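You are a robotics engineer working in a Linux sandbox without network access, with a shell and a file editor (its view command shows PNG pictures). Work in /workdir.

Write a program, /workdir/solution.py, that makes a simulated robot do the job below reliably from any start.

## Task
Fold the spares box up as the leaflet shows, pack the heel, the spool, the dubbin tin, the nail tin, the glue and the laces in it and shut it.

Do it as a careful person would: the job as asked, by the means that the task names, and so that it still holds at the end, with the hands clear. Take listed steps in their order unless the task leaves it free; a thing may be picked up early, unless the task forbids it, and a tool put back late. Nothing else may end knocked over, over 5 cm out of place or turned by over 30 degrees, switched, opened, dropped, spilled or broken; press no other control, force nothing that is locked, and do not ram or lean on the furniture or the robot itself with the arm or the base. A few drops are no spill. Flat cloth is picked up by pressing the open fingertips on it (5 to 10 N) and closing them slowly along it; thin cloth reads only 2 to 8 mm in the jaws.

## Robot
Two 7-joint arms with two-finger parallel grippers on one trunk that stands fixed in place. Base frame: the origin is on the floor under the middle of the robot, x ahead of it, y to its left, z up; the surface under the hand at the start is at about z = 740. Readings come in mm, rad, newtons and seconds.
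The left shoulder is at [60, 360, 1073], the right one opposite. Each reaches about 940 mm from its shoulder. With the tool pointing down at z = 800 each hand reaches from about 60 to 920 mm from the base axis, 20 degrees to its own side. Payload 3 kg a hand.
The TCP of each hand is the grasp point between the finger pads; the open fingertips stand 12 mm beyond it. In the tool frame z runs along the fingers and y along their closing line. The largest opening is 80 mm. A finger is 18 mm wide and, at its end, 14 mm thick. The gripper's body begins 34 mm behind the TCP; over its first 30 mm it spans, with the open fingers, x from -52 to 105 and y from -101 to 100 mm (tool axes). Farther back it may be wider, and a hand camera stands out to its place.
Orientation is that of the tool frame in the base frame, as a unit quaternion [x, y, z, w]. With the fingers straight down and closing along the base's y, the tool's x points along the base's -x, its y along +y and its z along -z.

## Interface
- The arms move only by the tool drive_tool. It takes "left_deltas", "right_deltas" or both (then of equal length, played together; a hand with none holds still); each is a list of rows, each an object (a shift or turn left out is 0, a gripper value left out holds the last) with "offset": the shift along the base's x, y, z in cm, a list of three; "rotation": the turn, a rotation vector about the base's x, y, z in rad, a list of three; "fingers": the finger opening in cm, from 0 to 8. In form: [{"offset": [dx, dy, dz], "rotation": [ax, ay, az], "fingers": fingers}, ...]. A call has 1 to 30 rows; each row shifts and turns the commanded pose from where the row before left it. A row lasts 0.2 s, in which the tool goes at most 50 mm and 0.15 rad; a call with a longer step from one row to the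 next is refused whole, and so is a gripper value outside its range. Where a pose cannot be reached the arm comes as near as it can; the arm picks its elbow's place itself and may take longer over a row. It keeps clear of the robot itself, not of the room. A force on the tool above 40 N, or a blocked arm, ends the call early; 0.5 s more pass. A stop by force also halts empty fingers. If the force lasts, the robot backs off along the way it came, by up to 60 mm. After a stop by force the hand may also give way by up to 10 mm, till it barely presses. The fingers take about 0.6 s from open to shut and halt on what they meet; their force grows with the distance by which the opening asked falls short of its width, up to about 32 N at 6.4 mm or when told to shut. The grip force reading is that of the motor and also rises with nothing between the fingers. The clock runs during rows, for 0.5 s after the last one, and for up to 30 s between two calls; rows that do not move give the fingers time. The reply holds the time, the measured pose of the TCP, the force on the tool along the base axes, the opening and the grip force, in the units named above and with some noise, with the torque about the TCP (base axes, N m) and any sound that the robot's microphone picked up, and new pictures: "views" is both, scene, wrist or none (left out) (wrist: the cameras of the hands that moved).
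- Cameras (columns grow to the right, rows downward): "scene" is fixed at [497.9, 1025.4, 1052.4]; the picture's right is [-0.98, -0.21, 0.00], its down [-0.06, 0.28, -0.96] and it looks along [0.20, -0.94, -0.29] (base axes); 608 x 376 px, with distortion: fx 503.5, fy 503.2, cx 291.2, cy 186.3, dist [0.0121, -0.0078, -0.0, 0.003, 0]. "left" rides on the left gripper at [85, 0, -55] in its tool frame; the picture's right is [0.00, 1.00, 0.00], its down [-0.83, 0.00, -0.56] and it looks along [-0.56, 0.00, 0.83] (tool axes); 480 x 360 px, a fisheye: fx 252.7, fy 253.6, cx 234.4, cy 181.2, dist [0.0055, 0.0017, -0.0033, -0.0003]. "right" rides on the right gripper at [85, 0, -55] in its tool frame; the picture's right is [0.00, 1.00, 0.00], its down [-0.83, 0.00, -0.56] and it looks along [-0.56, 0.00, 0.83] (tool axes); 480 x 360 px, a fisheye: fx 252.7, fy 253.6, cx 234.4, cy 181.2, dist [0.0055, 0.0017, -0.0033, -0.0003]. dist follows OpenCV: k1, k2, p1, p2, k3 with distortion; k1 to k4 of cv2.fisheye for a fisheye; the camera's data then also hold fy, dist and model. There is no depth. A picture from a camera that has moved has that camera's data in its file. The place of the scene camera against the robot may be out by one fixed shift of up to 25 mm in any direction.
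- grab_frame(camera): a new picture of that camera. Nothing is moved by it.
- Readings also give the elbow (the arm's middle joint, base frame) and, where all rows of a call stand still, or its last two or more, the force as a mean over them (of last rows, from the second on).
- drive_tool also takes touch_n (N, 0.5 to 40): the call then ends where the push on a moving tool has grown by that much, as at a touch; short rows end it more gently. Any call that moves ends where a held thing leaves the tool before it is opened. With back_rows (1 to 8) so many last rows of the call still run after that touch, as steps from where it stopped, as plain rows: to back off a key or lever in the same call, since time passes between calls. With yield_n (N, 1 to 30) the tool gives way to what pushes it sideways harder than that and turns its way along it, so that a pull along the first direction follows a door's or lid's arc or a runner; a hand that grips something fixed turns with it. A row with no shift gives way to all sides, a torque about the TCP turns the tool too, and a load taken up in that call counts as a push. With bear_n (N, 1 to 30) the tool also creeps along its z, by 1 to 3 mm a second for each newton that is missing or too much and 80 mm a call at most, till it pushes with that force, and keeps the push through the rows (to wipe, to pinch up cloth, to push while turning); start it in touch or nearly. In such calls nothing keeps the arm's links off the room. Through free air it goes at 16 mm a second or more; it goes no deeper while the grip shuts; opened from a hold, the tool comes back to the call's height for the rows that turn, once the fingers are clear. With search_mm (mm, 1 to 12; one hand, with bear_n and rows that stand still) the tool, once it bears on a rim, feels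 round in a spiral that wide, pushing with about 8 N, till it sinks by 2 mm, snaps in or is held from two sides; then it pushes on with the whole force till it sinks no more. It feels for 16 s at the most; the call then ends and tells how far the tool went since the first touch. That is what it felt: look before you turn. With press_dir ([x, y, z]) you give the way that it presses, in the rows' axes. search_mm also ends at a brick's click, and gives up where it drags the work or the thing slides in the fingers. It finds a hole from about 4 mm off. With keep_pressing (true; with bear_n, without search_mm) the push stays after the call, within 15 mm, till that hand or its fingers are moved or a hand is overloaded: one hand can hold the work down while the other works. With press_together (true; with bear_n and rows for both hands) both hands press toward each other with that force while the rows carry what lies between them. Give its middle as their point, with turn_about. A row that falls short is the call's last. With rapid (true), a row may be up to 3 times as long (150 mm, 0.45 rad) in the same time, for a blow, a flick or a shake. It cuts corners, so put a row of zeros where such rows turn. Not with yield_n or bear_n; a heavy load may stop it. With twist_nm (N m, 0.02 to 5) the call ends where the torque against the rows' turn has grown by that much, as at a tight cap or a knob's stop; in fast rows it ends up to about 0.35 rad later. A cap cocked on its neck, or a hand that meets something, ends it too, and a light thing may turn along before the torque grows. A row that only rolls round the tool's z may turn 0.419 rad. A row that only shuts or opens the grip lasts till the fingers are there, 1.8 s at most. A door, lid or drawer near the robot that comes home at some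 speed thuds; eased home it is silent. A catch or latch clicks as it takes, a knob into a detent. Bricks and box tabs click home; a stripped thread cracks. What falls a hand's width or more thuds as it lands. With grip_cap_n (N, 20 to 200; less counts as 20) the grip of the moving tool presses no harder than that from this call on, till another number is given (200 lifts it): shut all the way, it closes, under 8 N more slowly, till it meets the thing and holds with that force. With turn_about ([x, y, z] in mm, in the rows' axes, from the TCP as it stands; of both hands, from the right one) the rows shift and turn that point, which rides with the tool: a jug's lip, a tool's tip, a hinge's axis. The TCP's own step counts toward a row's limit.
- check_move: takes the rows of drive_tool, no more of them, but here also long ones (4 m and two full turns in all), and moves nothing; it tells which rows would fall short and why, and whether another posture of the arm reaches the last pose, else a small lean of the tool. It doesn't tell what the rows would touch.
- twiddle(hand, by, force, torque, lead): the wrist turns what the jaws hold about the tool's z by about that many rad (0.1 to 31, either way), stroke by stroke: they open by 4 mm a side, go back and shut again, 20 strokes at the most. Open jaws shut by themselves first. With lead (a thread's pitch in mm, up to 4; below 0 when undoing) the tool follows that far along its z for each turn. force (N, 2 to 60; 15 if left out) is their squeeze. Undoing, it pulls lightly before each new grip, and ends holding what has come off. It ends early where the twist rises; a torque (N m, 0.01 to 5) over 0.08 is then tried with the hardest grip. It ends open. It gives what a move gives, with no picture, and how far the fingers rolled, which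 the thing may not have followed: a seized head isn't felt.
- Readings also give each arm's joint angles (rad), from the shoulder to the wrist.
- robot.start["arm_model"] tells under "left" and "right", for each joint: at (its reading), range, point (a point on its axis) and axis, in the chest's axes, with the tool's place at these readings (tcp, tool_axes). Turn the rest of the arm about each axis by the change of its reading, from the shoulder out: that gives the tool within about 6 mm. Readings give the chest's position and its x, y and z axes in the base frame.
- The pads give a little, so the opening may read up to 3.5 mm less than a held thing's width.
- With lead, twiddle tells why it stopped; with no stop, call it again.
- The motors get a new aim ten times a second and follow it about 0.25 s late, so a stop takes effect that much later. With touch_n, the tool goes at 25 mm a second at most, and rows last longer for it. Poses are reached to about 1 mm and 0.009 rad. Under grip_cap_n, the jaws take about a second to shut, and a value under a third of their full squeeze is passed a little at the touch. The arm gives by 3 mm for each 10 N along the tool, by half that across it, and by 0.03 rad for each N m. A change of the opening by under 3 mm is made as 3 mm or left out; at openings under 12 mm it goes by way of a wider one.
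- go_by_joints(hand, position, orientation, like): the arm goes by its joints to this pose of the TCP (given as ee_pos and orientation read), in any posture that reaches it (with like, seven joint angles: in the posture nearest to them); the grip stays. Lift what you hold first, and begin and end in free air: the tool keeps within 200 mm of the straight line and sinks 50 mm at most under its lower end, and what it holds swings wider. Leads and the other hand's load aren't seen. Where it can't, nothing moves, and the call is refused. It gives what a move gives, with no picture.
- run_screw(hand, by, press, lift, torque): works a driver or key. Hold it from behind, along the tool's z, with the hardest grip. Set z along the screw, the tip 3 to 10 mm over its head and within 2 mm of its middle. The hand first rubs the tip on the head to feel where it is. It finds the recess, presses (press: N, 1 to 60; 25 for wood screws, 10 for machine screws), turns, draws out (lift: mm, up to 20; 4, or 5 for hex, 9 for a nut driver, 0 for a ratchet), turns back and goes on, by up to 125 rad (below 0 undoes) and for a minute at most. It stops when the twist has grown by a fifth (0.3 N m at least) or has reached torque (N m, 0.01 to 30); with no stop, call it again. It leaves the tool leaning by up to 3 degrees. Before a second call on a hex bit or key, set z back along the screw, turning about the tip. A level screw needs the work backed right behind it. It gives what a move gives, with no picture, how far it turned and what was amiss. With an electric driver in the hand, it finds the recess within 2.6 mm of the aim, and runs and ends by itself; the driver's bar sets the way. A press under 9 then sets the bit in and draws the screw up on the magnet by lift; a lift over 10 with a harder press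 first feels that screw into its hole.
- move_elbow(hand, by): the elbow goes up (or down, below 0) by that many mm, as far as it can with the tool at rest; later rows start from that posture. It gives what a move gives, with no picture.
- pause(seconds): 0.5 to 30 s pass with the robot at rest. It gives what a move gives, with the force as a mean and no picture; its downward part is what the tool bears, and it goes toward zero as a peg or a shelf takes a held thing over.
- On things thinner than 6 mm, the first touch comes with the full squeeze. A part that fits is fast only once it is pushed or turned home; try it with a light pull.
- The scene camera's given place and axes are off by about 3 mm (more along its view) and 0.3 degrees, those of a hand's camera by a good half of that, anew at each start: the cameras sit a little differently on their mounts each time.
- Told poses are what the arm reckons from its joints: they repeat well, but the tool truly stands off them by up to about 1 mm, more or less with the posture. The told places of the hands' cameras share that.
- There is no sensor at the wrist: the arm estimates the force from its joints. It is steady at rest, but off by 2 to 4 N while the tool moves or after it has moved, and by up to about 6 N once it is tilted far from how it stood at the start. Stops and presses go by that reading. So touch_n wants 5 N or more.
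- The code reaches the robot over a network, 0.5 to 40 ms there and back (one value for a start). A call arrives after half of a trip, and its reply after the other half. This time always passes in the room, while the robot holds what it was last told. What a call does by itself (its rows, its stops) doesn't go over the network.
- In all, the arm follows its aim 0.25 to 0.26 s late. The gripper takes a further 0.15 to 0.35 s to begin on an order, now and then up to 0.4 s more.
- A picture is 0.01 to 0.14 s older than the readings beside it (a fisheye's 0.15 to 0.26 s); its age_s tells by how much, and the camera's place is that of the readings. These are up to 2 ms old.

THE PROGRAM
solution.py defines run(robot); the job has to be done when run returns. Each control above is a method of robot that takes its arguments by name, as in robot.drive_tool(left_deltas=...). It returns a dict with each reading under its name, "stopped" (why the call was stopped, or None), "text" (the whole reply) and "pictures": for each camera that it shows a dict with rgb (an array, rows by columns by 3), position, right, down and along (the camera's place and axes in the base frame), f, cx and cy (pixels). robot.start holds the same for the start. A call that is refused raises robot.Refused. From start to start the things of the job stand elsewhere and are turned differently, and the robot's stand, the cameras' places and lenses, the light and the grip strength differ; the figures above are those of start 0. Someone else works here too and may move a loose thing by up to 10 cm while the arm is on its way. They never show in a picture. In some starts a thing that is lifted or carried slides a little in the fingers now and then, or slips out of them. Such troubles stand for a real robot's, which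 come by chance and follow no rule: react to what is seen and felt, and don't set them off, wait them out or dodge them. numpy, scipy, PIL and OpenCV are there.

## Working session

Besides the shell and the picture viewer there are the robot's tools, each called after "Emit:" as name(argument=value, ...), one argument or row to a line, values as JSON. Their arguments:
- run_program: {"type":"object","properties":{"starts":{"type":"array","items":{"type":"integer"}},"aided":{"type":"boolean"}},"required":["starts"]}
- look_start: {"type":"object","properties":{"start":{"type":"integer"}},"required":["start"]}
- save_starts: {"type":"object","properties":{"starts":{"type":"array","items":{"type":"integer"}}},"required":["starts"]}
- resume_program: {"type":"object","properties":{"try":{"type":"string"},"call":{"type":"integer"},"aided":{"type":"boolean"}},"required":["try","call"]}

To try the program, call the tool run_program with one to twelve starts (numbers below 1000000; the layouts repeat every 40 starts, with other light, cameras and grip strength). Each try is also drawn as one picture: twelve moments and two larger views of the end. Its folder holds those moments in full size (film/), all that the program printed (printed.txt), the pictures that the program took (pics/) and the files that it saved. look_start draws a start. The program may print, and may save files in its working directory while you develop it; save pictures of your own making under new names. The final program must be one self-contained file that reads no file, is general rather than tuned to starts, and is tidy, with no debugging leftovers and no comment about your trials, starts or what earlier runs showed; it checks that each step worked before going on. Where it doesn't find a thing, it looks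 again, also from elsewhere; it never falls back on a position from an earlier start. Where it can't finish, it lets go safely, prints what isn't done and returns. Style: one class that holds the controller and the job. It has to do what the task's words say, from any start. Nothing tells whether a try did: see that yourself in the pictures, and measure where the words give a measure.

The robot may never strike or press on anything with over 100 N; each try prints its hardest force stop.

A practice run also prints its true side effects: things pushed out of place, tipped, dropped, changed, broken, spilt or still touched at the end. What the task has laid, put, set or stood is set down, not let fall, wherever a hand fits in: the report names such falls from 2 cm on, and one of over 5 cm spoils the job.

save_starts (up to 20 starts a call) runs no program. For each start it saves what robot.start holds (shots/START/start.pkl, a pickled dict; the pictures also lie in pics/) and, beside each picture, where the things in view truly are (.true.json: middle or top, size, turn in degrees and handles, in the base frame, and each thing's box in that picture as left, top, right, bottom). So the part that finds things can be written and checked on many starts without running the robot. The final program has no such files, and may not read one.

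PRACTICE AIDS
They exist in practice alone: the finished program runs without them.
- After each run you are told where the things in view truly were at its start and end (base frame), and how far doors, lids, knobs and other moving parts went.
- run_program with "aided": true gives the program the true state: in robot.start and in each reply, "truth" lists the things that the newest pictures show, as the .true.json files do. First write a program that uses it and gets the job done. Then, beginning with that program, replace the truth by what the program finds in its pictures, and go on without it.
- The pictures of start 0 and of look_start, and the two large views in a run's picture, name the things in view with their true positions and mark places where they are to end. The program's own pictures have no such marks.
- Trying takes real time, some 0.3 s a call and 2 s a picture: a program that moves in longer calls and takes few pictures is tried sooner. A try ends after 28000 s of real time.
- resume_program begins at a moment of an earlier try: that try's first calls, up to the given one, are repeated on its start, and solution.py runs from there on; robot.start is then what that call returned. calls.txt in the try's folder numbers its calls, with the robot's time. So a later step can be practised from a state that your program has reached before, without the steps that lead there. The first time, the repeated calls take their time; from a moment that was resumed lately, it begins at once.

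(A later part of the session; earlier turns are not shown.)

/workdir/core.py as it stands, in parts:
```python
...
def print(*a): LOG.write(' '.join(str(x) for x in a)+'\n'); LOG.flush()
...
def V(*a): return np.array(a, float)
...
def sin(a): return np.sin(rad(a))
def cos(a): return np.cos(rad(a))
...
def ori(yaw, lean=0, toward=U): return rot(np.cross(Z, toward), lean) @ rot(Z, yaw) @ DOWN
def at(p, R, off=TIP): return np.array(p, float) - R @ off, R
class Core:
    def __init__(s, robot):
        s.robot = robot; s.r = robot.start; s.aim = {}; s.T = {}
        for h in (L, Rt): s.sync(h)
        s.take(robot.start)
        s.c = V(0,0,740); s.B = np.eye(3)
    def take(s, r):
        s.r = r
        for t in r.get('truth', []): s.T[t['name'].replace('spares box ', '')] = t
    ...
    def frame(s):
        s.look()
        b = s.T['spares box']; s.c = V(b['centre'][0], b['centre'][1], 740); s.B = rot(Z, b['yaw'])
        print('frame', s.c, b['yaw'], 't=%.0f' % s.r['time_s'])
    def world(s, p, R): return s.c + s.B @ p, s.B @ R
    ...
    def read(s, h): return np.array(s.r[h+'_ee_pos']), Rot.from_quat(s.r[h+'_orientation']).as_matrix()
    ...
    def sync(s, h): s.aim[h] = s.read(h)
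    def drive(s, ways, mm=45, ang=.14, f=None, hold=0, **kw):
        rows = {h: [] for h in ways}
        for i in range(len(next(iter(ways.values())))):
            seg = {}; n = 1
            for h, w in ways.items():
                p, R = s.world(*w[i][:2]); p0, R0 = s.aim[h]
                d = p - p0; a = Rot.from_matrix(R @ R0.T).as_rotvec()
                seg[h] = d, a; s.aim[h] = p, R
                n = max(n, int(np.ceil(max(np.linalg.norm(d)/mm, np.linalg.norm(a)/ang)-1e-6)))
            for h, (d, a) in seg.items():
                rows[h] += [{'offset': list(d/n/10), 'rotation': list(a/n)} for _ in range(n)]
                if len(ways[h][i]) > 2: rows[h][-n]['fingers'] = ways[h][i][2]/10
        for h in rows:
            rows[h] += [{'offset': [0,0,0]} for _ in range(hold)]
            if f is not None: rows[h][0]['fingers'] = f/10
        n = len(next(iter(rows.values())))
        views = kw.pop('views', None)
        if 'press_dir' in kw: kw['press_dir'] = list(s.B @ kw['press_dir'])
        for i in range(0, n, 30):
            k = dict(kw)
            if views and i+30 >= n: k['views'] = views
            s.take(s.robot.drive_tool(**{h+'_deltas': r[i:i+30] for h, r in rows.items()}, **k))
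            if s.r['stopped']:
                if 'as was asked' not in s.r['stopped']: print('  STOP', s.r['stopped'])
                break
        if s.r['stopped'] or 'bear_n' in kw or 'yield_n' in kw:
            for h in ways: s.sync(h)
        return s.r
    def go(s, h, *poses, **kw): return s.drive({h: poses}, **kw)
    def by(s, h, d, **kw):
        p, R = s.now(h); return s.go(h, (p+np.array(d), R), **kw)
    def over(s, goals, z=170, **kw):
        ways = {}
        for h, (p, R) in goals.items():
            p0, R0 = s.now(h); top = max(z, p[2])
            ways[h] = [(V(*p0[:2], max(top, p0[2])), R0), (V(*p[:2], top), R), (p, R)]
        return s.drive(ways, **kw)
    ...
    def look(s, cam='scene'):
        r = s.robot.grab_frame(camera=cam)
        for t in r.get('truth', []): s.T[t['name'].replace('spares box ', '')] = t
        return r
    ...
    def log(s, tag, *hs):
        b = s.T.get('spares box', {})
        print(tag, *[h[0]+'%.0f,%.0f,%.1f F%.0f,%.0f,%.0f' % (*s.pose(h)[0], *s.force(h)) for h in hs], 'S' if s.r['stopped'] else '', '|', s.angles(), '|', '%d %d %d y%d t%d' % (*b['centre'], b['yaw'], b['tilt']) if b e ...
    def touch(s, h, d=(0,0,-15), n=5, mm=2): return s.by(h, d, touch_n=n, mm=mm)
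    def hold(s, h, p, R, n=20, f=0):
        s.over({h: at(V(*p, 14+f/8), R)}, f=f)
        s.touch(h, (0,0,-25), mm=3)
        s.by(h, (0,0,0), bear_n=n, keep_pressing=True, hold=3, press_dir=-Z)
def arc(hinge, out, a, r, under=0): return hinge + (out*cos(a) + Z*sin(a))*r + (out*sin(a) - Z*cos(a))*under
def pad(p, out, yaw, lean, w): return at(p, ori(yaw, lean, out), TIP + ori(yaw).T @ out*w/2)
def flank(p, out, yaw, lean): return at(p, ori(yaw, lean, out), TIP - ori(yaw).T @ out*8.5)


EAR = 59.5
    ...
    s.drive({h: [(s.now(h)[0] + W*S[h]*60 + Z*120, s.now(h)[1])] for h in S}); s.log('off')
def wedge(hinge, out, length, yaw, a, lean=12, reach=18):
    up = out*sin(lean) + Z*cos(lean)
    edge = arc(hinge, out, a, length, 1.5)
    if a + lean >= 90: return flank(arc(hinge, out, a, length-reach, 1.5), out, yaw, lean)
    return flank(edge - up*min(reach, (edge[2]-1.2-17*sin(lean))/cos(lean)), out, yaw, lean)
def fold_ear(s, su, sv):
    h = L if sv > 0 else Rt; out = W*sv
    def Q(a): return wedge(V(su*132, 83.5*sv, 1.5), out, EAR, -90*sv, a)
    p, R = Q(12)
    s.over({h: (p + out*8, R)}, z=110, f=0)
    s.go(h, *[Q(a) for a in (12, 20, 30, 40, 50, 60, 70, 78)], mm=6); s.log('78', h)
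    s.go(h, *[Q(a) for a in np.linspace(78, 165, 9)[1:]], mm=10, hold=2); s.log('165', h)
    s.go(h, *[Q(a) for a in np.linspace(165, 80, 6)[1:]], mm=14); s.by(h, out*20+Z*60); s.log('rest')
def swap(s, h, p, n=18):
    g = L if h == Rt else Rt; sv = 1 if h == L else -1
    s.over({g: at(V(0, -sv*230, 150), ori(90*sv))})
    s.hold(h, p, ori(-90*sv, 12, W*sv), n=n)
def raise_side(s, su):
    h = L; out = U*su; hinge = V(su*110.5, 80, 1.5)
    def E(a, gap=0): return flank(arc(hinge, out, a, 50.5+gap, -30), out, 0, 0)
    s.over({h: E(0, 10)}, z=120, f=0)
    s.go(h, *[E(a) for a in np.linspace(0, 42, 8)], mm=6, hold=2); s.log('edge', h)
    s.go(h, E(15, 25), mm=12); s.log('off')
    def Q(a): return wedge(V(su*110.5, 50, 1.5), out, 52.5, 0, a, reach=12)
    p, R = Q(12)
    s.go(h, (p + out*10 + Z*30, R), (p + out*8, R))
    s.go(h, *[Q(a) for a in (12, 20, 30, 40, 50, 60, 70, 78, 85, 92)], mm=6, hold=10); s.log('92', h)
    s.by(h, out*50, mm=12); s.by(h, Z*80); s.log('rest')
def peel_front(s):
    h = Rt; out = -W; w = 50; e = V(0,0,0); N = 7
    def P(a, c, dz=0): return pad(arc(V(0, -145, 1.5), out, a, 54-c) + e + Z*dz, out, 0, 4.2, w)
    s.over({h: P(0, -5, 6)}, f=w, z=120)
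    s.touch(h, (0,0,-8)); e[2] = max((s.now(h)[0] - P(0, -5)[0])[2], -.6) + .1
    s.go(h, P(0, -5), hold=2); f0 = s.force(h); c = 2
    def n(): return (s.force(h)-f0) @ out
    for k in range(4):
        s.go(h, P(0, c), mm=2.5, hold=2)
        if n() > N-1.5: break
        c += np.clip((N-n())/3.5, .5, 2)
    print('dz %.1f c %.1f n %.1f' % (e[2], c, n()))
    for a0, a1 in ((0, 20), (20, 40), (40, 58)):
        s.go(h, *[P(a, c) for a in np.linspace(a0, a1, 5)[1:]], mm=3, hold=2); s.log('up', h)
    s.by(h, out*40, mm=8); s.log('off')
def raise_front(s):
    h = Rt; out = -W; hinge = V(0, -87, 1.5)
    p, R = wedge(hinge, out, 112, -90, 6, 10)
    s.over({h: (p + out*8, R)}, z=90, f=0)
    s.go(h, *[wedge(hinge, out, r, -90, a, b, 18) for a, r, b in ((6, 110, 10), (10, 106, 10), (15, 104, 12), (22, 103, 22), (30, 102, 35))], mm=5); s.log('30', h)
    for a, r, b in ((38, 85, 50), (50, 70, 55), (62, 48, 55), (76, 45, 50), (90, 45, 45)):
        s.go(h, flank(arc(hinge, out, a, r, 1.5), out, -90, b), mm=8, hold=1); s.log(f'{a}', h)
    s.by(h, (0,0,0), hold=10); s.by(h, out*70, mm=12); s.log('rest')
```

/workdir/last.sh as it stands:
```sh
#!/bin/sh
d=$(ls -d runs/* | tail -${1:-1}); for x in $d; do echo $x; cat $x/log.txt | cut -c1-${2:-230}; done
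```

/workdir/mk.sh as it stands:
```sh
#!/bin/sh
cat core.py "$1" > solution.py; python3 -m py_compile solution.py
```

View /workdir/runs/015_start30/film.png

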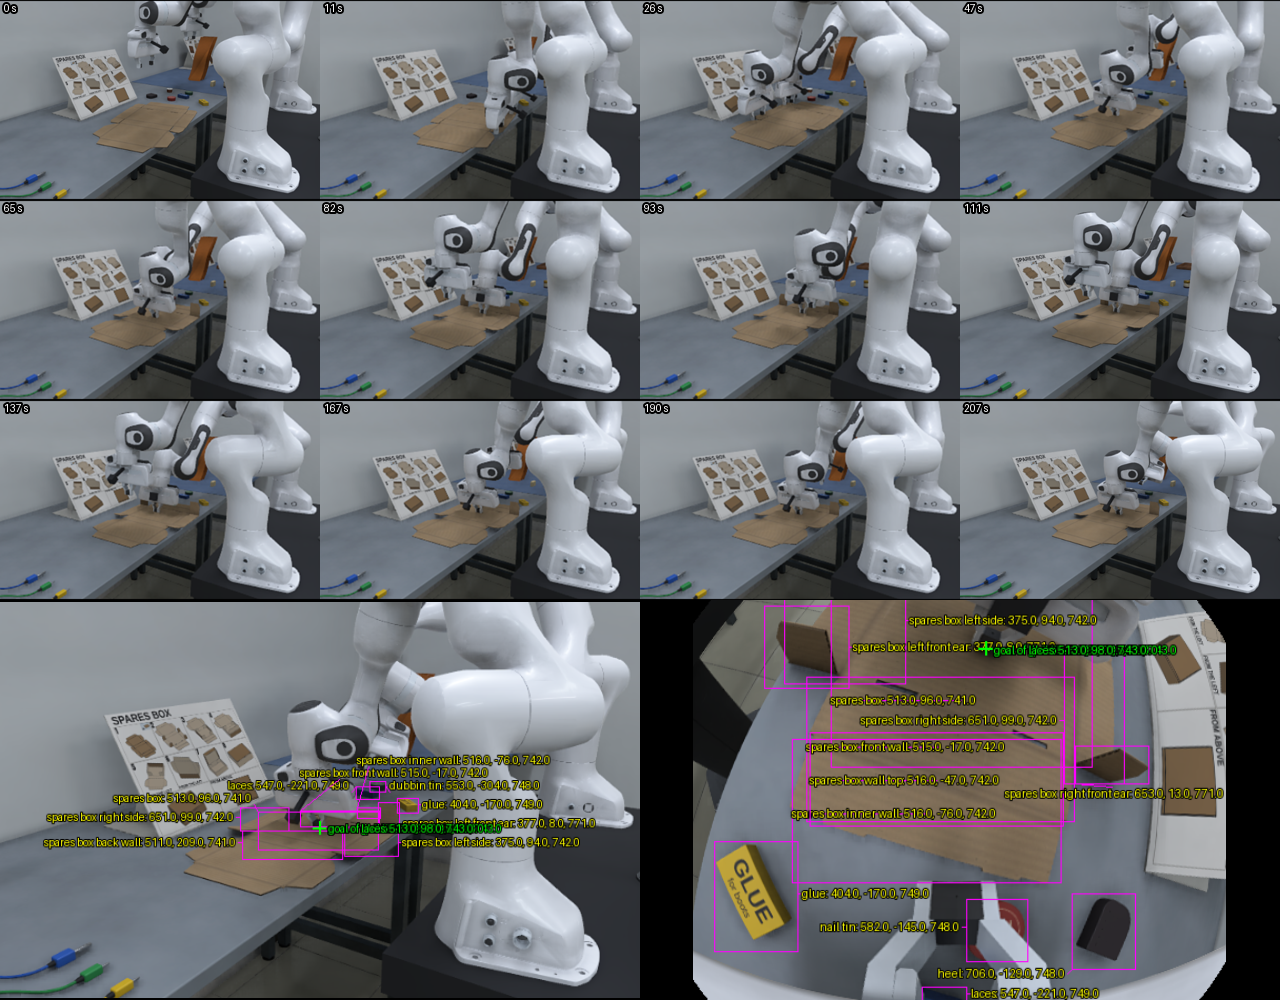

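```bash
cd /workdir && python3 - <<'EOF'
s=open('/workdir/core.py').read()
s=s.replace("""        if s.r['stopped'] or 'bear_n' in kw or 'yield_n' in kw:""","""        for h in ways:
            e = np.linalg.norm(s.aim[h][0] - s.read(h)[0])
            if e > 9 and not s.r['stopped'] and 'bear_n' not in kw:
                print('  SHORT', h, '%.0f' % e, s.r[h+'_joint angles'], [l for l in s.r['text'].split('\\n') if l.split(':')[0] not in s.r]); raise Stop
        if s.r['stopped'] or 'bear_n' in kw or 'yield_n' in kw:""")
s=s.replace("class Core:","class Stop(Exception): pass\nclass Core:")
s=s.replace("""    def touch(""","""    def probe(s, h, *poses):
        p0, R0 = s.aim[h]; rows = []
        for q in poses:
            p, R = s.world(*q); rows.append({'offset': list((p-p0)/10), 'rotation': list(Rot.from_matrix(R@R0.T).as_rotvec())}); p0, R0 = p, R
        return s.robot.check_move(**{h+'_deltas': rows})['text']
    def touch(""")
open('/workdir/core.py','w').write(s)
EOF
cat > e9.py <<'EOF'
def run(robot):
    s = Core(robot); s.c = V(513, 96, 740)
    s.over({Rt: at(V(0, -300, 150), ori(90))})
    s.over({L: at(V(0, 0, 10), ori(-90, 12, W))}, f=0)
    print(s.r['left_joint angles'], s.r['right_joint angles'])
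    print(s.r['text'][-700:])
    for v in (-230, -200, -170, -140, -110):
        for yaw in (0, 90):
            print(v, yaw, s.probe(Rt, at(V(0, v, 170), ori(yaw)), at(V(0, v, 10), ori(yaw)))[:400])
    try:
        s.over({Rt: at(V(0, -230, 150), ori(90))})
        s.over({Rt: at(V(0, -179, 12), ori(0, 4, -W))}, z=120); s.log('ok', Rt)
    except Stop: pass
    print(s.r['text'][-1000:])
EOF
./mk.sh e9.py
```

```text
(no output)
```

Emit:
run_program(
  starts=[30],
)

```text
start 30: the program ran to its end; ended at 13 s after 14 calls; force stops 0; side effects: none; picture: runs/016_start30/film.png
truly, at the start (base frame, mm): spares box middle [512.0, 126.0, 741.0], turned 11.0 degrees; heel middle [706.0, -129.0, 748.0], turned -102.0 degrees; spares box inside top [512.0, 127.0, 743.0], turned 11.0 degrees; spool middle [673.0, -286.0, 751.0], turned -104.0 degrees; dubbin tin middle [553.0, -304.0, 748.0], turned 21.0 degrees; nail tin middle [582.0, -145.0, 748.0], turned -157.0 degrees; glue middle [404.0, -170.0, 749.0], turned -44.0 degrees; laces middle [547.0, -221.0, 749.0], turned -9.0 degrees; spares box right side middle [648.0, 152.0, 741.0], turned to 0.0 degrees (shut 90.0, open 0.0); spares box back wall middle [491.0, 237.0, 741.0], turned to -0.0 degrees (shut 90.0, open 0.0); spares box right back ear middle [627.0, 262.0, 741.0], turned to 0.0 degrees (shut 90.0, open 0.0); spares box front wall middle [534.0, 15.0, 741.0], turned to -0.0 degrees (shut 90.0, open 0.0); spares box right front ear middle [669.0, 41.0, 741.0], turned to -0.0 degrees (shut 90.0, open 0.0); spares box wall top middle [539.0, -15.0, 741.0], turned to -0.0 degrees (shut 90.0, open 0.0); spares box left side middle [377.0, 100.0, 741.0], turned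 to 0.0 degrees (shut 90.0, open 0.0); spares box inner wall middle [545.0, -44.0, 741.0], turned to -0.0 degrees (shut 90.0, open 0.0)
truly, at the end (base frame, mm): spares box middle [512.0, 126.0, 741.0], turned 11.0 degrees; heel middle [706.0, -129.0, 748.0], turned -102.0 degrees; spares box inside top [512.0, 127.0, 743.0], turned 11.0 degrees; spool middle [673.0, -286.0, 751.0], turned -104.0 degrees; dubbin tin middle [553.0, -304.0, 748.0], turned 21.0 degrees; nail tin middle [582.0, -145.0, 748.0], turned -157.0 degrees; glue middle [404.0, -170.0, 749.0], turned -44.0 degrees; laces middle [547.0, -221.0, 749.0], turned -9.0 degrees; spares box inner wall middle [545.0, -44.0, 741.0], turned to -0.0 degrees (shut 90.0, open 0.0); spares box wall top middle [539.0, -15.0, 741.0], turned to -0.0 degrees (shut 90.0, open 0.0); spares box front wall middle [534.0, 15.0, 741.0], turned to -0.0 degrees (shut 90.0, open 0.0); spares box left side middle [377.0, 100.0, 741.0], turned to 0.0 degrees (shut 90.0, open 0.0); spares box left front ear middle [398.0, -11.0, 741.0], turned to -0.0 degrees (shut 90.0, open 0.0); spares box back wall middle [491.0, 237.0, 741.0], turned to -0.0 degrees (shut 90.0, open 0.0); spares box right side middle [648.0, 152.0, 741.0], turned to 0.0 degrees (shut 90.0, open 0.0); spares box right front ear middle [669.0, 41.0, 741.0], turned to -0.0 degrees (shut 90.0, open 0.0)
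truly, parts that move: spares box right side turns from 90 (shut) to 0 (open) degrees: 0 at the start, 0 to 0 on the way, 0 at the end; spares box back wall turns from 90 (shut) to 0 (open) degrees: -0 at the start, -0 to -0 on the way, -0 at the end; spares box right back ear turns from 90 (shut) to 0 (open) degrees: 0 at the start, 0 to 0 on the way, 0 at the end; spares box front wall turns from 90 (shut) to 0 (open) degrees: -0 at the start, -0 to -0 on the way, -0 at the end; spares box right front ear turns from 90 (shut) to 0 (open) degrees: -0 at the start, -0 to -0 on the way, -0 at the end; spares box wall top turns from 90 (shut) to 0 (open) degrees: -0 at the start, -0 to -0 on the way, -0 at the end; spares box left side turns from 90 (shut) to 0 (open) degrees: 0 at the start, 0 to 0 on the way, 0 at the end; spares box inner wall turns from 90 (shut) to 0 (open) degrees: -0 at the start, -0 to -0 on the way, -0 at the end
```

```bash
cd /workdir && ./last.sh 1 420
```

```text
runs/016_start30
[0.257, 0.543, 0.251, 2.325, 0.284, 0.204, -1.382] [0.188, 0.086, 0.141, 2.461, -0.019, 0.6, -1.222]
left_ft_force: [0.0, -1.3, -0.5]
left_wrist_torque: [-0.09, -0.11, 0.03]
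left_width: 0.0
left_gripper_force: 27.3
left_joint angles: [0.257, 0.543, 0.251, 2.325, 0.284, 0.204, -1.382]
left_elbow: [279.0, 281.9, 1302.0]
right_ee_pos: [513.5, -203.9, 902.2]
right_orientation: [-0.706, 0.708, 0.001, -0.001]
right_ft_force: [-0.4, -1.3, 0.7]
right_wrist_torque: [0.26, 0.11, 0.06]
right_width: 80.0
right_gripper_force: 0.1
right_joint angles: [0.188, 0.086, 0.141, 2.461, -0.019, 0.6, -1.222]
right_elbow: [163.9, -327.8, 1381.1]
left joints allow a turn about the tool's z of: [3.316, -4.014]
chest position: [-0.1, -0.0, 1072.9]
chest axes: [[1.0, 0.0, 0.0002], [0.0, 1.0, 0.0], [-0.0002, 0.0, 1.0]]
-230 0 every row is in reach
-230 90 every row is in reach
-200 0 every row is in reach
-200 90 every row is in reach
-170 0 every row is in reach
-170 90 every row is in reach
-140 0 every row is in reach
-140 90 every row is in reach
-110 0 right hand would fall short: row 2 (row 2: the arm would meet the other arm; short by 123.0 mm and 0.0 rad; another posture of the arm reaches the last pose)
-110 90 every row is in reach
ok r1,-179,23.9 F-1,0,2  |  |  
time_s: 13.1
left_ee_pos: [513.0, 98.1, 761.6]
left_orientation: [0.703, 0.704, -0.073, 0.073]
left_ft_force: [-0.7, 0.1, -0.6]
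left_wrist_torque: [0.02, -0.23, -0.03]
left_width: 0.0
left_gripper_force: 26.7
left_joint angles: [0.257, 0.541, 0.25, 2.325, 0.284, 0.204, -1.381]
left_elbow: [279.0, 282.0, 1303.0]
right_ee_pos: [513.7, -83.4, 763.9]
right_orientation: [-0.001, 0.999, 0.036, 0.0]
right_ft_force: [-0.6, 0.3, 2.5]
right_wrist_torque: [0.09, -0.02, 0.07]
right_width: 80.0
right_gripper_force: 0.1
right_joint angles: [0.478, 0.536, 0.063, 2.272, 0.099, 0.3, 0.436]
right_elbow: [263.1, -249.0, 1302.9]
right joints allow a turn about the tool's z of: [1.92, -4.887]
chest position: [0.1, -0.0, 1072.9]
chest axes: [[1.0, 0.0, 0.0], [0.0, 1.0, 0.0], [0.0, 0.0, 1.0]]
```

```bash
cd /workdir
python3 - <<'EOF'
s=open('/workdir/core.py').read()
s=s.replace("""        ways = {}
        for h, (p, R) in goals.items():""","""        ways = {}
        for h in goals:
            if h in s.pressing: s.release(h)
        for h, (p, R) in goals.items():""")
s=s.replace("s.aim = {}; s.T = {}","s.aim = {}; s.T = {}; s.pressing = set()")
s=s.replace("""hold=3, press_dir=-Z)
""","""hold=3, press_dir=-Z); s.pressing.add(h)
    def release(s, h):
        s.by(h, Z*20, hold=1); s.sync(h); s.pressing.discard(h)
    def joints(s): print('  q', *[np.round(s.r[h+'_joint angles'], 1) for h in (L, Rt)])
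""")
s=s.replace("lean=12, reach=18):","lean=12, reach=18, floor=1.2):").replace("(edge[2]-1.2-17*sin(lean))","(edge[2]-floor-17*sin(lean))")
s=s.replace("out, EAR, -90*sv, a)","out, EAR, -90*sv, a, floor=4.8)")
s=s.replace("s.hold(h, p, ori(-90*sv, 12, W*sv), n=n)","s.hold(h, p, ori(-90*sv, 12, W*sv), n=n); s.joints()")
open('/workdir/core.py','w').write(s)
EOF
cat > e8.py <<'EOF'
def run(robot):
    s = Core(robot); s.frame(); s.pressing = {L}
    try:
        swap(s, Rt, (0, -30)); s.frame()
        for su in (-1, 1): fold_ear(s, su, 1)
        for su in (-1, 1):
            swap(s, Rt, (-su*30, -30)); s.frame()
            raise_side(s, su)
        swap(s, L, (0, 0)); s.frame()
        peel_front(s); s.joints(); raise_front(s); s.look(); s.joints()
    except Stop: pass
EOF
./mk.sh e8.py; sed -n '40,50p' runs/015_start30/calls.txt
```

```text
40 73.3 s drive_tool
41 76.0 s drive_tool
42 78.6 s drive_tool
43 80.2 s drive_tool
44 81.5 s drive_tool
45 81.5 s grab_frame
46 83.8 s drive_tool
47 87.3 s drive_tool
48 90.6 s drive_tool
49 92.1 s drive_tool
50 93.0 s drive_tool
```

Emit:
resume_program(
  try="015_start30",
  call=40,
  aided=true,
)

```text
start 30: the program ran to its end; ended at 74 s after 2 calls; force stops 0; side effects: none; picture: runs/017_start30/film.png
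truly, at the start (base frame, mm): spares box middle [512.0, 126.0, 741.0], turned 11.0 degrees; heel middle [706.0, -129.0, 748.0], turned -102.0 degrees; spares box inside top [512.0, 127.0, 743.0], turned 11.0 degrees; spool middle [673.0, -286.0, 751.0], turned -104.0 degrees; dubbin tin middle [553.0, -304.0, 748.0], turned 21.0 degrees; nail tin middle [582.0, -145.0, 748.0], turned -157.0 degrees; glue middle [404.0, -170.0, 749.0], turned -44.0 degrees; laces middle [547.0, -221.0, 749.0], turned -9.0 degrees; spares box right side middle [648.0, 152.0, 741.0], turned to 0.0 degrees (shut 90.0, open 0.0); spares box back wall middle [491.0, 237.0, 741.0], turned to -0.0 degrees (shut 90.0, open 0.0); spares box right back ear middle [627.0, 262.0, 741.0], turned to 0.0 degrees (shut 90.0, open 0.0); spares box front wall middle [534.0, 15.0, 741.0], turned to -0.0 degrees (shut 90.0, open 0.0); spares box right front ear middle [669.0, 41.0, 741.0], turned to -0.0 degrees (shut 90.0, open 0.0); spares box wall top middle [539.0, -15.0, 741.0], turned to -0.0 degrees (shut 90.0, open 0.0); spares box left side middle [377.0, 100.0, 741.0], turned to 0.0 degrees (shut 90.0, open 0.0); spares box inner wall middle [545.0, -44.0, 741.0], turned to -0.0 degrees (shut 90.0, open 0.0)
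truly, at the end (base frame, mm): spares box middle [504.0, 112.0, 741.0], turned 0.0 degrees; heel middle [706.0, -129.0, 748.0], turned -102.0 degrees; spares box inside top [504.0, 113.0, 743.0], turned 0.0 degrees; spool middle [673.0, -286.0, 751.0], turned -104.0 degrees; dubbin tin middle [553.0, -304.0, 748.0], turned 21.0 degrees; nail tin middle [582.0, -145.0, 748.0], turned -157.0 degrees; glue middle [404.0, -170.0, 749.0], turned -44.0 degrees; laces middle [547.0, -221.0, 749.0], turned -9.0 degrees; spares box back wall middle [505.0, 225.0, 741.0], turned to 0.0 degrees (shut 90.0, open 0.0); spares box right front ear middle [642.0, 26.0, 771.0], turned to 85.7 degrees (shut 90.0, open 0.0); spares box left side middle [366.0, 112.0, 742.0], turned to 0.0 degrees (shut 90.0, open 0.0); spares box right side middle [642.0, 111.0, 742.0], turned to 0.0 degrees (shut 90.0, open 0.0); spares box front wall middle [504.0, -2.0, 742.0], turned to 0.0 degrees (shut 90.0, open 0.0); spares box left back ear middle [367.0, 224.0, 748.0], turned to 13.4 degrees (shut 90.0, open 0.0); spares box right back ear middle [643.0, 223.0, 749.0], turned to 13.8 degrees (shut 90.0, open 0.0); spares box wall top middle [504.0, -31.0, 742.0], turned to -0.0 degrees (shut 90.0, open 0.0)
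truly, parts that move: spares box right side turns from 90 (shut) to 0 (open) degrees: 0 at the start, -0.1 to 0 on the way, 0 at the end; spares box back wall turns from 90 (shut) to 0 (open) degrees: -0 at the start, -0 to 0.1 on the way, 0 at the end; spares box right back ear turns from 90 (shut) to 0 (open) degrees: 0 at the start, 0 to 37.6 on the way, 13.8 at the end; spares box front wall turns from 90 (shut) to 0 (open) degrees: -0 at the start, -0 to -0 on the way, 0 at the end; spares box right front ear turns from 90 (shut) to 0 (open) degrees: -0 at the start, -0 to 165.8 on the way, 85.7 at the end; spares box wall top turns from 90 (shut) to 0 (open) degrees: -0 at the start, -0 to -0 on the way, -0 at the end; spares box left side turns from 90 (shut) to 0 (open) degrees: 0 at the start, -0.1 to 0.1 on the way, 0 at the end; spares box inner wall turns from 90 (shut) to 0 (open) degrees: -0 at the start, -0 to -0 on the way, -0 at the end
```

```bash
cd /workdir && ./last.sh 1 300
```

```text
runs/017_start30
frame [504. 112. 740.] 0.0 t=73
  SHORT left 9 [0.145, 0.48, 0.291, 2.423, 0.325, 0.185, -1.484] []
```

```bash
cd /workdir && python3 - <<'EOF'
s=open('/workdir/core.py').read()
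s=s.replace("if e > 9 and not","if e > 9 and h not in s.pressing and not")
s=s.replace("s.by(h, Z*20, hold=1); s.sync(h)","s.by(h, Z*30, hold=1); s.sync(h)")
open('/workdir/core.py','w').write(s)
EOF
./mk.sh e8.py
```

```text
(no output)
```

Emit:
resume_program(
  try="015_start30",
  call=40,
  aided=true,
)

```text
start 30: the program ran to its end; ended at 166 s after 45 calls; force stops 2, the hardest at 40 N; side effects: none; picture: runs/018_start30/film.png
truly, at the start (base frame, mm): spares box middle [512.0, 126.0, 741.0], turned 11.0 degrees; heel middle [706.0, -129.0, 748.0], turned -102.0 degrees; spares box inside top [512.0, 127.0, 743.0], turned 11.0 degrees; spool middle [673.0, -286.0, 751.0], turned -104.0 degrees; dubbin tin middle [553.0, -304.0, 748.0], turned 21.0 degrees; nail tin middle [582.0, -145.0, 748.0], turned -157.0 degrees; glue middle [404.0, -170.0, 749.0], turned -44.0 degrees; laces middle [547.0, -221.0, 749.0], turned -9.0 degrees; spares box right side middle [648.0, 152.0, 741.0], turned to 0.0 degrees (shut 90.0, open 0.0); spares box back wall middle [491.0, 237.0, 741.0], turned to -0.0 degrees (shut 90.0, open 0.0); spares box right back ear middle [627.0, 262.0, 741.0], turned to 0.0 degrees (shut 90.0, open 0.0); spares box front wall middle [534.0, 15.0, 741.0], turned to -0.0 degrees (shut 90.0, open 0.0); spares box right front ear middle [669.0, 41.0, 741.0], turned to -0.0 degrees (shut 90.0, open 0.0); spares box wall top middle [539.0, -15.0, 741.0], turned to -0.0 degrees (shut 90.0, open 0.0); spares box left side middle [377.0, 100.0, 741.0], turned to 0.0 degrees (shut 90.0, open 0.0); spares box inner wall middle [545.0, -44.0, 741.0], turned to -0.0 degrees (shut 90.0, open 0.0)
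truly, at the end (base frame, mm): spares box middle [501.0, 113.0, 741.0], turned 2.0 degrees; heel middle [706.0, -129.0, 748.0], turned -102.0 degrees; spares box inside top [501.0, 115.0, 743.0], turned 2.0 degrees; spool middle [673.0, -286.0, 751.0], turned -104.0 degrees; dubbin tin middle [553.0, -304.0, 748.0], turned 21.0 degrees; nail tin middle [582.0, -145.0, 748.0], turned -157.0 degrees; glue middle [404.0, -170.0, 749.0], turned -44.0 degrees; laces middle [547.0, -221.0, 749.0], turned -9.0 degrees; spares box right back ear middle [636.0, 203.0, 771.0], turned to 84.6 degrees (shut 90.0, open 0.0); spares box front wall middle [505.0, 0.0, 742.0], turned to 0.1 degrees (shut 90.0, open 0.0); spares box left front ear middle [373.0, 24.0, 776.0], turned to 84.9 degrees (shut 90.0, open 0.0); spares box right side middle [639.0, 117.0, 742.0], turned to 1.3 degrees (shut 90.0, open 0.0); leaflet middle [848.0, 148.0, 873.0], turned -90.0 degrees; spares box wall top middle [505.0, -30.0, 742.0], turned to -0.0 degrees (shut 90.0, open 0.0); spares box left side middle [364.0, 110.0, 747.0], turned to 13.0 degrees (shut 90.0, open 0.0); spares box right front ear middle [641.0, 32.0, 771.0], turned to 85.3 degrees (shut 90.0, open 0.0)
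truly, parts that move: spares box right side turns from 90 (shut) to 0 (open) degrees: 0 at the start, 0 to 2 on the way, 1.3 at the end; spares box back wall turns from 90 (shut) to 0 (open) degrees: -0 at the start, -0 to 0.1 on the way, 0 at the end; spares box right back ear turns from 90 (shut) to 0 (open) degrees: 0 at the start, 0 to 164 on the way, 84.6 at the end; spares box front wall turns from 90 (shut) to 0 (open) degrees: -0 at the start, -0 to 0.2 on the way, 0.1 at the end; spares box right front ear turns from 90 (shut) to 0 (open) degrees: -0 at the start, -0 to 85.7 on the way, 85.3 at the end; spares box wall top turns from 90 (shut) to 0 (open) degrees: -0 at the start, -0 to -0 on the way, -0 at the end; spares box left side turns from 90 (shut) to 0 (open) degrees: 0 at the start, 0 to 31.7 on the way, 13 at the end; spares box inner wall turns from 90 (shut) to 0 (open) degrees: -0 at the start, -0 to -0 on the way, -0 at the end
```

```bash
cd /workdir && ./last.sh 1 300
```

```text
runs/018_start30
frame [504. 112. 740.] 0.0 t=73
  q [-0.1 -0.   0.1  2.6  0.   0.6 -1.5] [ 0.5  0.7  0.3  2.  -0.1  0.3 -0.8]
frame [505. 112. 740.] 0.0 t=82
78 l-133,104,52.1 F0,-0,-3  | LBE=74 LFE=85 RBE=14 RFE=86 | 506 110 741 y1 t0 
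165 l-133,55,24.0 F0,-1,0  | LBE=163 LFE=85 RBE=14 RFE=86 | 506 110 741 y1 t0 
rest  | LBE=84 LFE=85 RBE=14 RFE=86 | 506 110 741 y1 t0 
78 l132,104,52.4 F-2,-0,0  | LBE=84 LFE=85 RBE=76 RFE=86 | 507 109 741 y0 t0 
165 l132,54,24.4 F1,-1,-1  | LBE=84 LFE=85 RBE=164 RFE=86 | 507 109 741 y0 t0 
rest  | LBE=84 LFE=85 RBE=85 RFE=86 | 507 109 741 y0 t0 
  q [-0.4 -0.   0.4  2.6  0.   0.6 -1.5] [ 0.4  0.8  0.3  1.9 -0.1  0.4 -0.8]
frame [507. 109. 740.] 0.0 t=114
edge l-138,80,70.9 F-7,-1,2  | LBE=93 LFE=85 LS=32 RBE=85 RFE=85 | 511 112 741 y-1 t0 
off  | LBE=84 LFE=85 LS=12 RBE=85 RFE=85 | 511 112 741 y-1 t0 
  STOP stopped in row 10 (right hand): the force on the tool passed its limit at 40 N (the readings are from after the stop); the commanded pose is now the measured one
92 l-160,50,34.8 F0,-1,-1 S | LBE=84 LFE=85 LS=19 RBE=85 RFE=85 RS=1 | 519 111 742 y-2 t0 
rest  | LBE=84 LFE=85 LS=13 RBE=85 RFE=85 RS=1 | 520 111 742 y-2 t0 
  q [ 1.6  1.2 -1.6  2.5  1.3  1.3 -2.4] [ 0.5  0.7  0.3  2.1 -0.1  0.3 -0.8]
frame [521. 112. 740.] -2.0 t=144
  STOP stopped in row 14 (right hand): the force on the tool passed its limit at 40 N (the readings are from after the stop) (hand on the other arm); the commanded pose is now the measured one
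edge l136,80,70.1 F2,-1,-2  | LBE=84 LFE=85 LS=13 RBE=90 RFE=85 RS=2 | 501 113 741 y2 t0 
off  | LBE=84 LFE=85 LS=13 RBE=85 RFE=85 RS=1 | 501 113 741 y2 t0 
92 l121,50,51.7 F1,0,-3  | LBE=84 LFE=85 LS=13 RBE=85 RFE=85 RS=1 | 501 113 741 y2 t0 
rest  | LBE=84 LFE=85 LS=13 RBE=85 RFE=85 RS=1 | 501 113 741 y2 t0 
  SHORT right 203 [0.375, 0.476, 0.407, 2.131, -0.07, 0.422, -0.78] []
```

```bash
cd /workdir
python3 - <<'EOF'
s=open('/workdir/core.py').read()
a=s.index('def wedge('); b=s.index('def fold_ear')
s=s[:a]+'''def wedge(hinge, out, length, yaw, a, lean, reach):
    up = out*sin(lean) + Z*cos(lean)
    if a + lean >= 90: return flank(arc(hinge, out, a, length-reach, 1.5), out, yaw, lean)
    return flank(arc(hinge, out, a, length, 1.5) - up*reach, out, yaw, lean)
'''+s[b:]
s=s.replace("out, EAR, -90*sv, a, floor=4.8)","out, EAR-np.interp(a, [14, 45], [1, 0]), -90*sv, a, 12, np.interp(a, [12, 30, 70], [4, 9, 18]))")
a=s.index('def raise_side('); b=s.index('def peel_front')
s=s[:a]+'''def raise_side(s, su):
    h = L if su > 0 else Rt; out = U*su; hinge = V(su*110.5, su*80, 1.5)
    def E(a, gap=0): return flank(arc(hinge, out, a, 50.5+gap, -np.interp(a, [0, 60], [25, 35])), out, 0, 0)
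    s.over({h: E(0, 10)}, z=120, f=0); s.joints()
    for a0, a1 in ((0, 30), (30, 60)):
        s.go(h, *[E(a) for a in np.linspace(a0, a1, 6)], mm=6, hold=2); s.log('edge', h)
    s.go(h, E(40, 10), E(20, 25), mm=12); s.log('off')
    def Q(a): return wedge(V(su*110.5, su*45, 1.5), out, 52.5, 0, a, np.interp(a, [40, 90], [18, 8]), np.interp(a, [18, 60], [8, 12]))
    p, R = Q(18)
    s.go(h, (p + out*12 + Z*25, R), (p + out*8, R))
    s.go(h, *[Q(a) for a in (18, 25, 30, 40, 50)], mm=6, hold=1); s.log('50', h)
    s.go(h, *[Q(a) for a in (60, 70, 78, 85, 92, 96)], mm=6, hold=10); s.log('96', h); s.joints()
    s.by(h, out*50, mm=12); s.by(h, Z*80); s.log('rest')
'''+s[b:]
s=s.replace("((6, 110, 10), (10, 106, 10), (15, 104, 12), (22, 103, 22), (30, 102, 35))","((7, 109, 10), (12, 107, 12), (17, 105, 16), (23, 103, 24), (30, 102, 35))").replace("a, b, 18) for a, r, b","a, b, 6+a*.4) for a, r, b").replace("wedge(hinge, out, 112, -90, 6, 10)","wedge(hinge, out, 112, -90, 7, 10, 8.8)")
open('/workdir/core.py','w').write(s)
EOF
cat > e8.py <<'EOF'
def run(robot):
    s = Core(robot); s.frame(); s.pressing = {Rt}
    try:
        swap(s, Rt, (-20, 0)); s.frame()
        raise_side(s, 1)
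        swap(s, L, (20, 0)); s.frame()
        raise_side(s, -1)
        swap(s, L, (0, 0)); s.frame()
        peel_front(s); s.joints(); raise_front(s); s.look(); s.joints()
    except Stop: pass
EOF
./mk.sh e8.py; grep -n -B6 grab runs/018_start30/calls.txt | sed -n '28,60p' | tr '\n' ';'
```

```text
44-44 79.0 s drive_tool;45-45 80.5 s drive_tool;46-46 81.8 s drive_tool;47:47 81.8 s grab_frame;--;57-57 105.7 s drive_tool;58-58 107.8 s drive_tool;59-59 108.7 s drive_tool;60-60 110.8 s drive_tool;61-61 112.2 s drive_tool;62-62 113.5 s drive_tool;63:63 113.5 s grab_frame;--;70-70 133.9 s drive_tool;71-71 138.1 s drive_tool;72-72 139.0 s drive_tool;73-73 141.5 s drive_tool;74-74 143.0 s drive_tool;75-75 144.3 s drive_tool;76:76 144.3 s grab_frame;
```

Emit:
resume_program(
  try="018_start30",
  call=57,
  aided=true,
)

```text
start 30: the program ran to its end; ended at 138 s after 18 calls; force stops 0; side effects: none; picture: runs/019_start30/film.png
truly, at the start (base frame, mm): spares box middle [512.0, 126.0, 741.0], turned 11.0 degrees; heel middle [706.0, -129.0, 748.0], turned -102.0 degrees; spares box inside top [512.0, 127.0, 743.0], turned 11.0 degrees; spool middle [673.0, -286.0, 751.0], turned -104.0 degrees; dubbin tin middle [553.0, -304.0, 748.0], turned 21.0 degrees; nail tin middle [582.0, -145.0, 748.0], turned -157.0 degrees; glue middle [404.0, -170.0, 749.0], turned -44.0 degrees; laces middle [547.0, -221.0, 749.0], turned -9.0 degrees; spares box right side middle [648.0, 152.0, 741.0], turned to 0.0 degrees (shut 90.0, open 0.0); spares box back wall middle [491.0, 237.0, 741.0], turned to -0.0 degrees (shut 90.0, open 0.0); spares box right back ear middle [627.0, 262.0, 741.0], turned to 0.0 degrees (shut 90.0, open 0.0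); spares box front wall middle [534.0, 15.0, 741.0], turned to -0.0 degrees (shut 90.0, open 0.0); spares box right front ear middle [669.0, 41.0, 741.0], turned to -0.0 degrees (shut 90.0, open 0.0); spares box wall top middle [539.0, -15.0, 741.0], turned to -0.0 degrees (shut 90.0, open 0.0); spares box left side middle [377.0, 100.0, 741.0], turned to 0.0 degrees (shut 90.0, open 0.0); spares box inner wall middle [545.0, -44.0, 741.0], turned to -0.0 degrees (shut 90.0, open 0.0)
truly, at the end (base frame, mm): spares box middle [506.0, 110.0, 742.0], turned 0.0 degrees; heel middle [706.0, -129.0, 748.0], turned -102.0 degrees; spares box inside top [506.0, 112.0, 743.0], turned 0.0 degrees; spool middle [673.0, -286.0, 751.0], turned -104.0 degrees; dubbin tin middle [553.0, -304.0, 748.0], turned 21.0 degrees; nail tin middle [582.0, -145.0, 748.0], turned -157.0 degrees; glue middle [404.0, -170.0, 749.0], turned -44.0 degrees; laces middle [547.0, -221.0, 749.0], turned -9.0 degrees; spares box right back ear middle [612.0, 197.0, 781.0], turned to 84.6 degrees (shut 90.0, open 0.0); spares box right side middle [635.0, 111.0, 762.0], turned to 49.0 degrees (shut 90.0, open 0.0); spares box right front ear middle [614.0, 25.0, 781.0], turned to 85.5 degrees (shut 90.0, open 0.0); leaflet middle [848.0, 148.0, 873.0], turned -90.0 degrees; spares box left front ear middle [369.0, 23.0, 771.0], turned to 85.0 degrees (shut 90.0, open 0.0); spares box front wall middle [507.0, -3.0, 742.0], turned to 0.0 degrees (shut 90.0, open 0.0); spares box left back ear middle [368.0, 195.0, 771.0], turned to 84.2 degrees (shut 90.0, open 0.0); spares box back wall middle [505.0, 223.0, 742.0], turned to -0.0 degrees (shut 90.0, open 0.0)
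truly, parts that move: spares box right side turns from 90 (shut) to 0 (open) degrees: 0 at the start, 0 to 92 on the way, 49 at the end; spares box back wall turns from 90 (shut) to 0 (open) degrees: -0 at the start, -0 to 0.1 on the way, -0 at the end; spares box right back ear turns from 90 (shut) to 0 (open) degrees: 0 at the start, 0 to 164 on the way, 84.6 at the end; spares box front wall turns from 90 (shut) to 0 (open) degrees: -0 at the start, -0 to -0 on the way, 0 at the end; spares box right front ear turns from 90 (shut) to 0 (open) degrees: -0 at the start, -0 to 85.7 on the way, 85.5 at the end; spares box wall top turns from 90 (shut) to 0 (open) degrees: -0 at the start, -0 to -0 on the way, -0 at the end; spares box left side turns from 90 (shut) to 0 (open) degrees: 0 at the start, 0 to 0 on the way, 0 at the end; spares box inner wall turns from 90 (shut) to 0 (open) degrees: -0 at the start, -0 to -0 on the way, -0 at the end
```

```bash
cd /workdir && ./last.sh 1 300 | sed 's/LBE=8. LFE=8. //; s/RBE=8. RFE=8. //'
```

```text
runs/019_start30
frame [507. 109. 740.] 0.0 t=106
  q [-0.3  0.   0.4  2.6 -0.   0.6 -1.5] [ 0.5  0.8  0.3  2.  -0.1  0.3 -0.7]
frame [507. 109. 740.] 0.0 t=114
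  q [ 0.1  0.7  0.1  1.8 -0.2  0.6  0.4] [ 0.5  0.8  0.3  2.  -0.1  0.3 -0.7]
edge l149,80,64.7 F5,-1,-2  | RS=28 | 507 110 741 y0 t0 
edge l115,80,75.5 F4,-1,-0  | RS=60 | 507 110 741 y0 t0 
off  | RS=28 | 507 110 741 y0 t0 
50 l156,45,40.0 F4,-0,-3  | RS=48 | 507 110 741 y0 t0 
96 l121,46,54.2 F8,-0,-1  | RS=92 | 506 110 741 y0 t0 
  q [-0.1  0.7  0.5  1.9 -0.4  0.8  0.6] [ 0.5  0.8  0.3  2.  -0.1  0.3 -0.7]
rest  | RS=49 | 506 110 741 y0 t0 
  SHORT right 228 [0.412, 0.438, 0.408, 2.023, -0.035, 0.567, -0.77] []
```

```bash
cd /workdir
python3 - <<'EOF'
s=open('/workdir/core.py').read()
a=s.index('def swap('); b=s.index('def raise_side')
s=s[:a]+'''def aside(s, h):
    sv = 1 if h == L else -1
    s.over({h: at(V(0, sv*240, 150), ori(-45*sv))}, z=130)
def swap(s, h, p, n=18):
    g = L if h == Rt else Rt; sv = 1 if h == L else -1
    if g in s.pressing: aside(s, h)
    aside(s, g)
    s.hold(h, p, ori(-90*sv, 12, W*sv), n=n); s.joints()
'''+s[b:]
s=s.replace("s.over({h: at(V(*p, 14+f/8), R)}, f=f)","s.over({h: at(V(*p, 14+f/8), R)}, f=f, z=130)")
open('/workdir/core.py','w').write(s)
EOF
cat > e8.py <<'EOF'
def run(robot):
    s = Core(robot); s.frame(); s.pressing = {Rt}
    try:
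        swap(s, L, (20, 0)); s.frame()
        raise_side(s, -1)
        swap(s, L, (0, 0)); s.frame()
        peel_front(s); s.joints(); raise_front(s); s.look(); s.joints()
    except Stop: pass
EOF
./mk.sh e8.py; tail -5 runs/019_start30/calls.txt | tr '\n' ';'
```

```text
71 134.0 s drive_tool;72 135.5 s drive_tool;73 136.4 s drive_tool;74 137.3 s drive_tool;75 138.5 s drive_tool;
```

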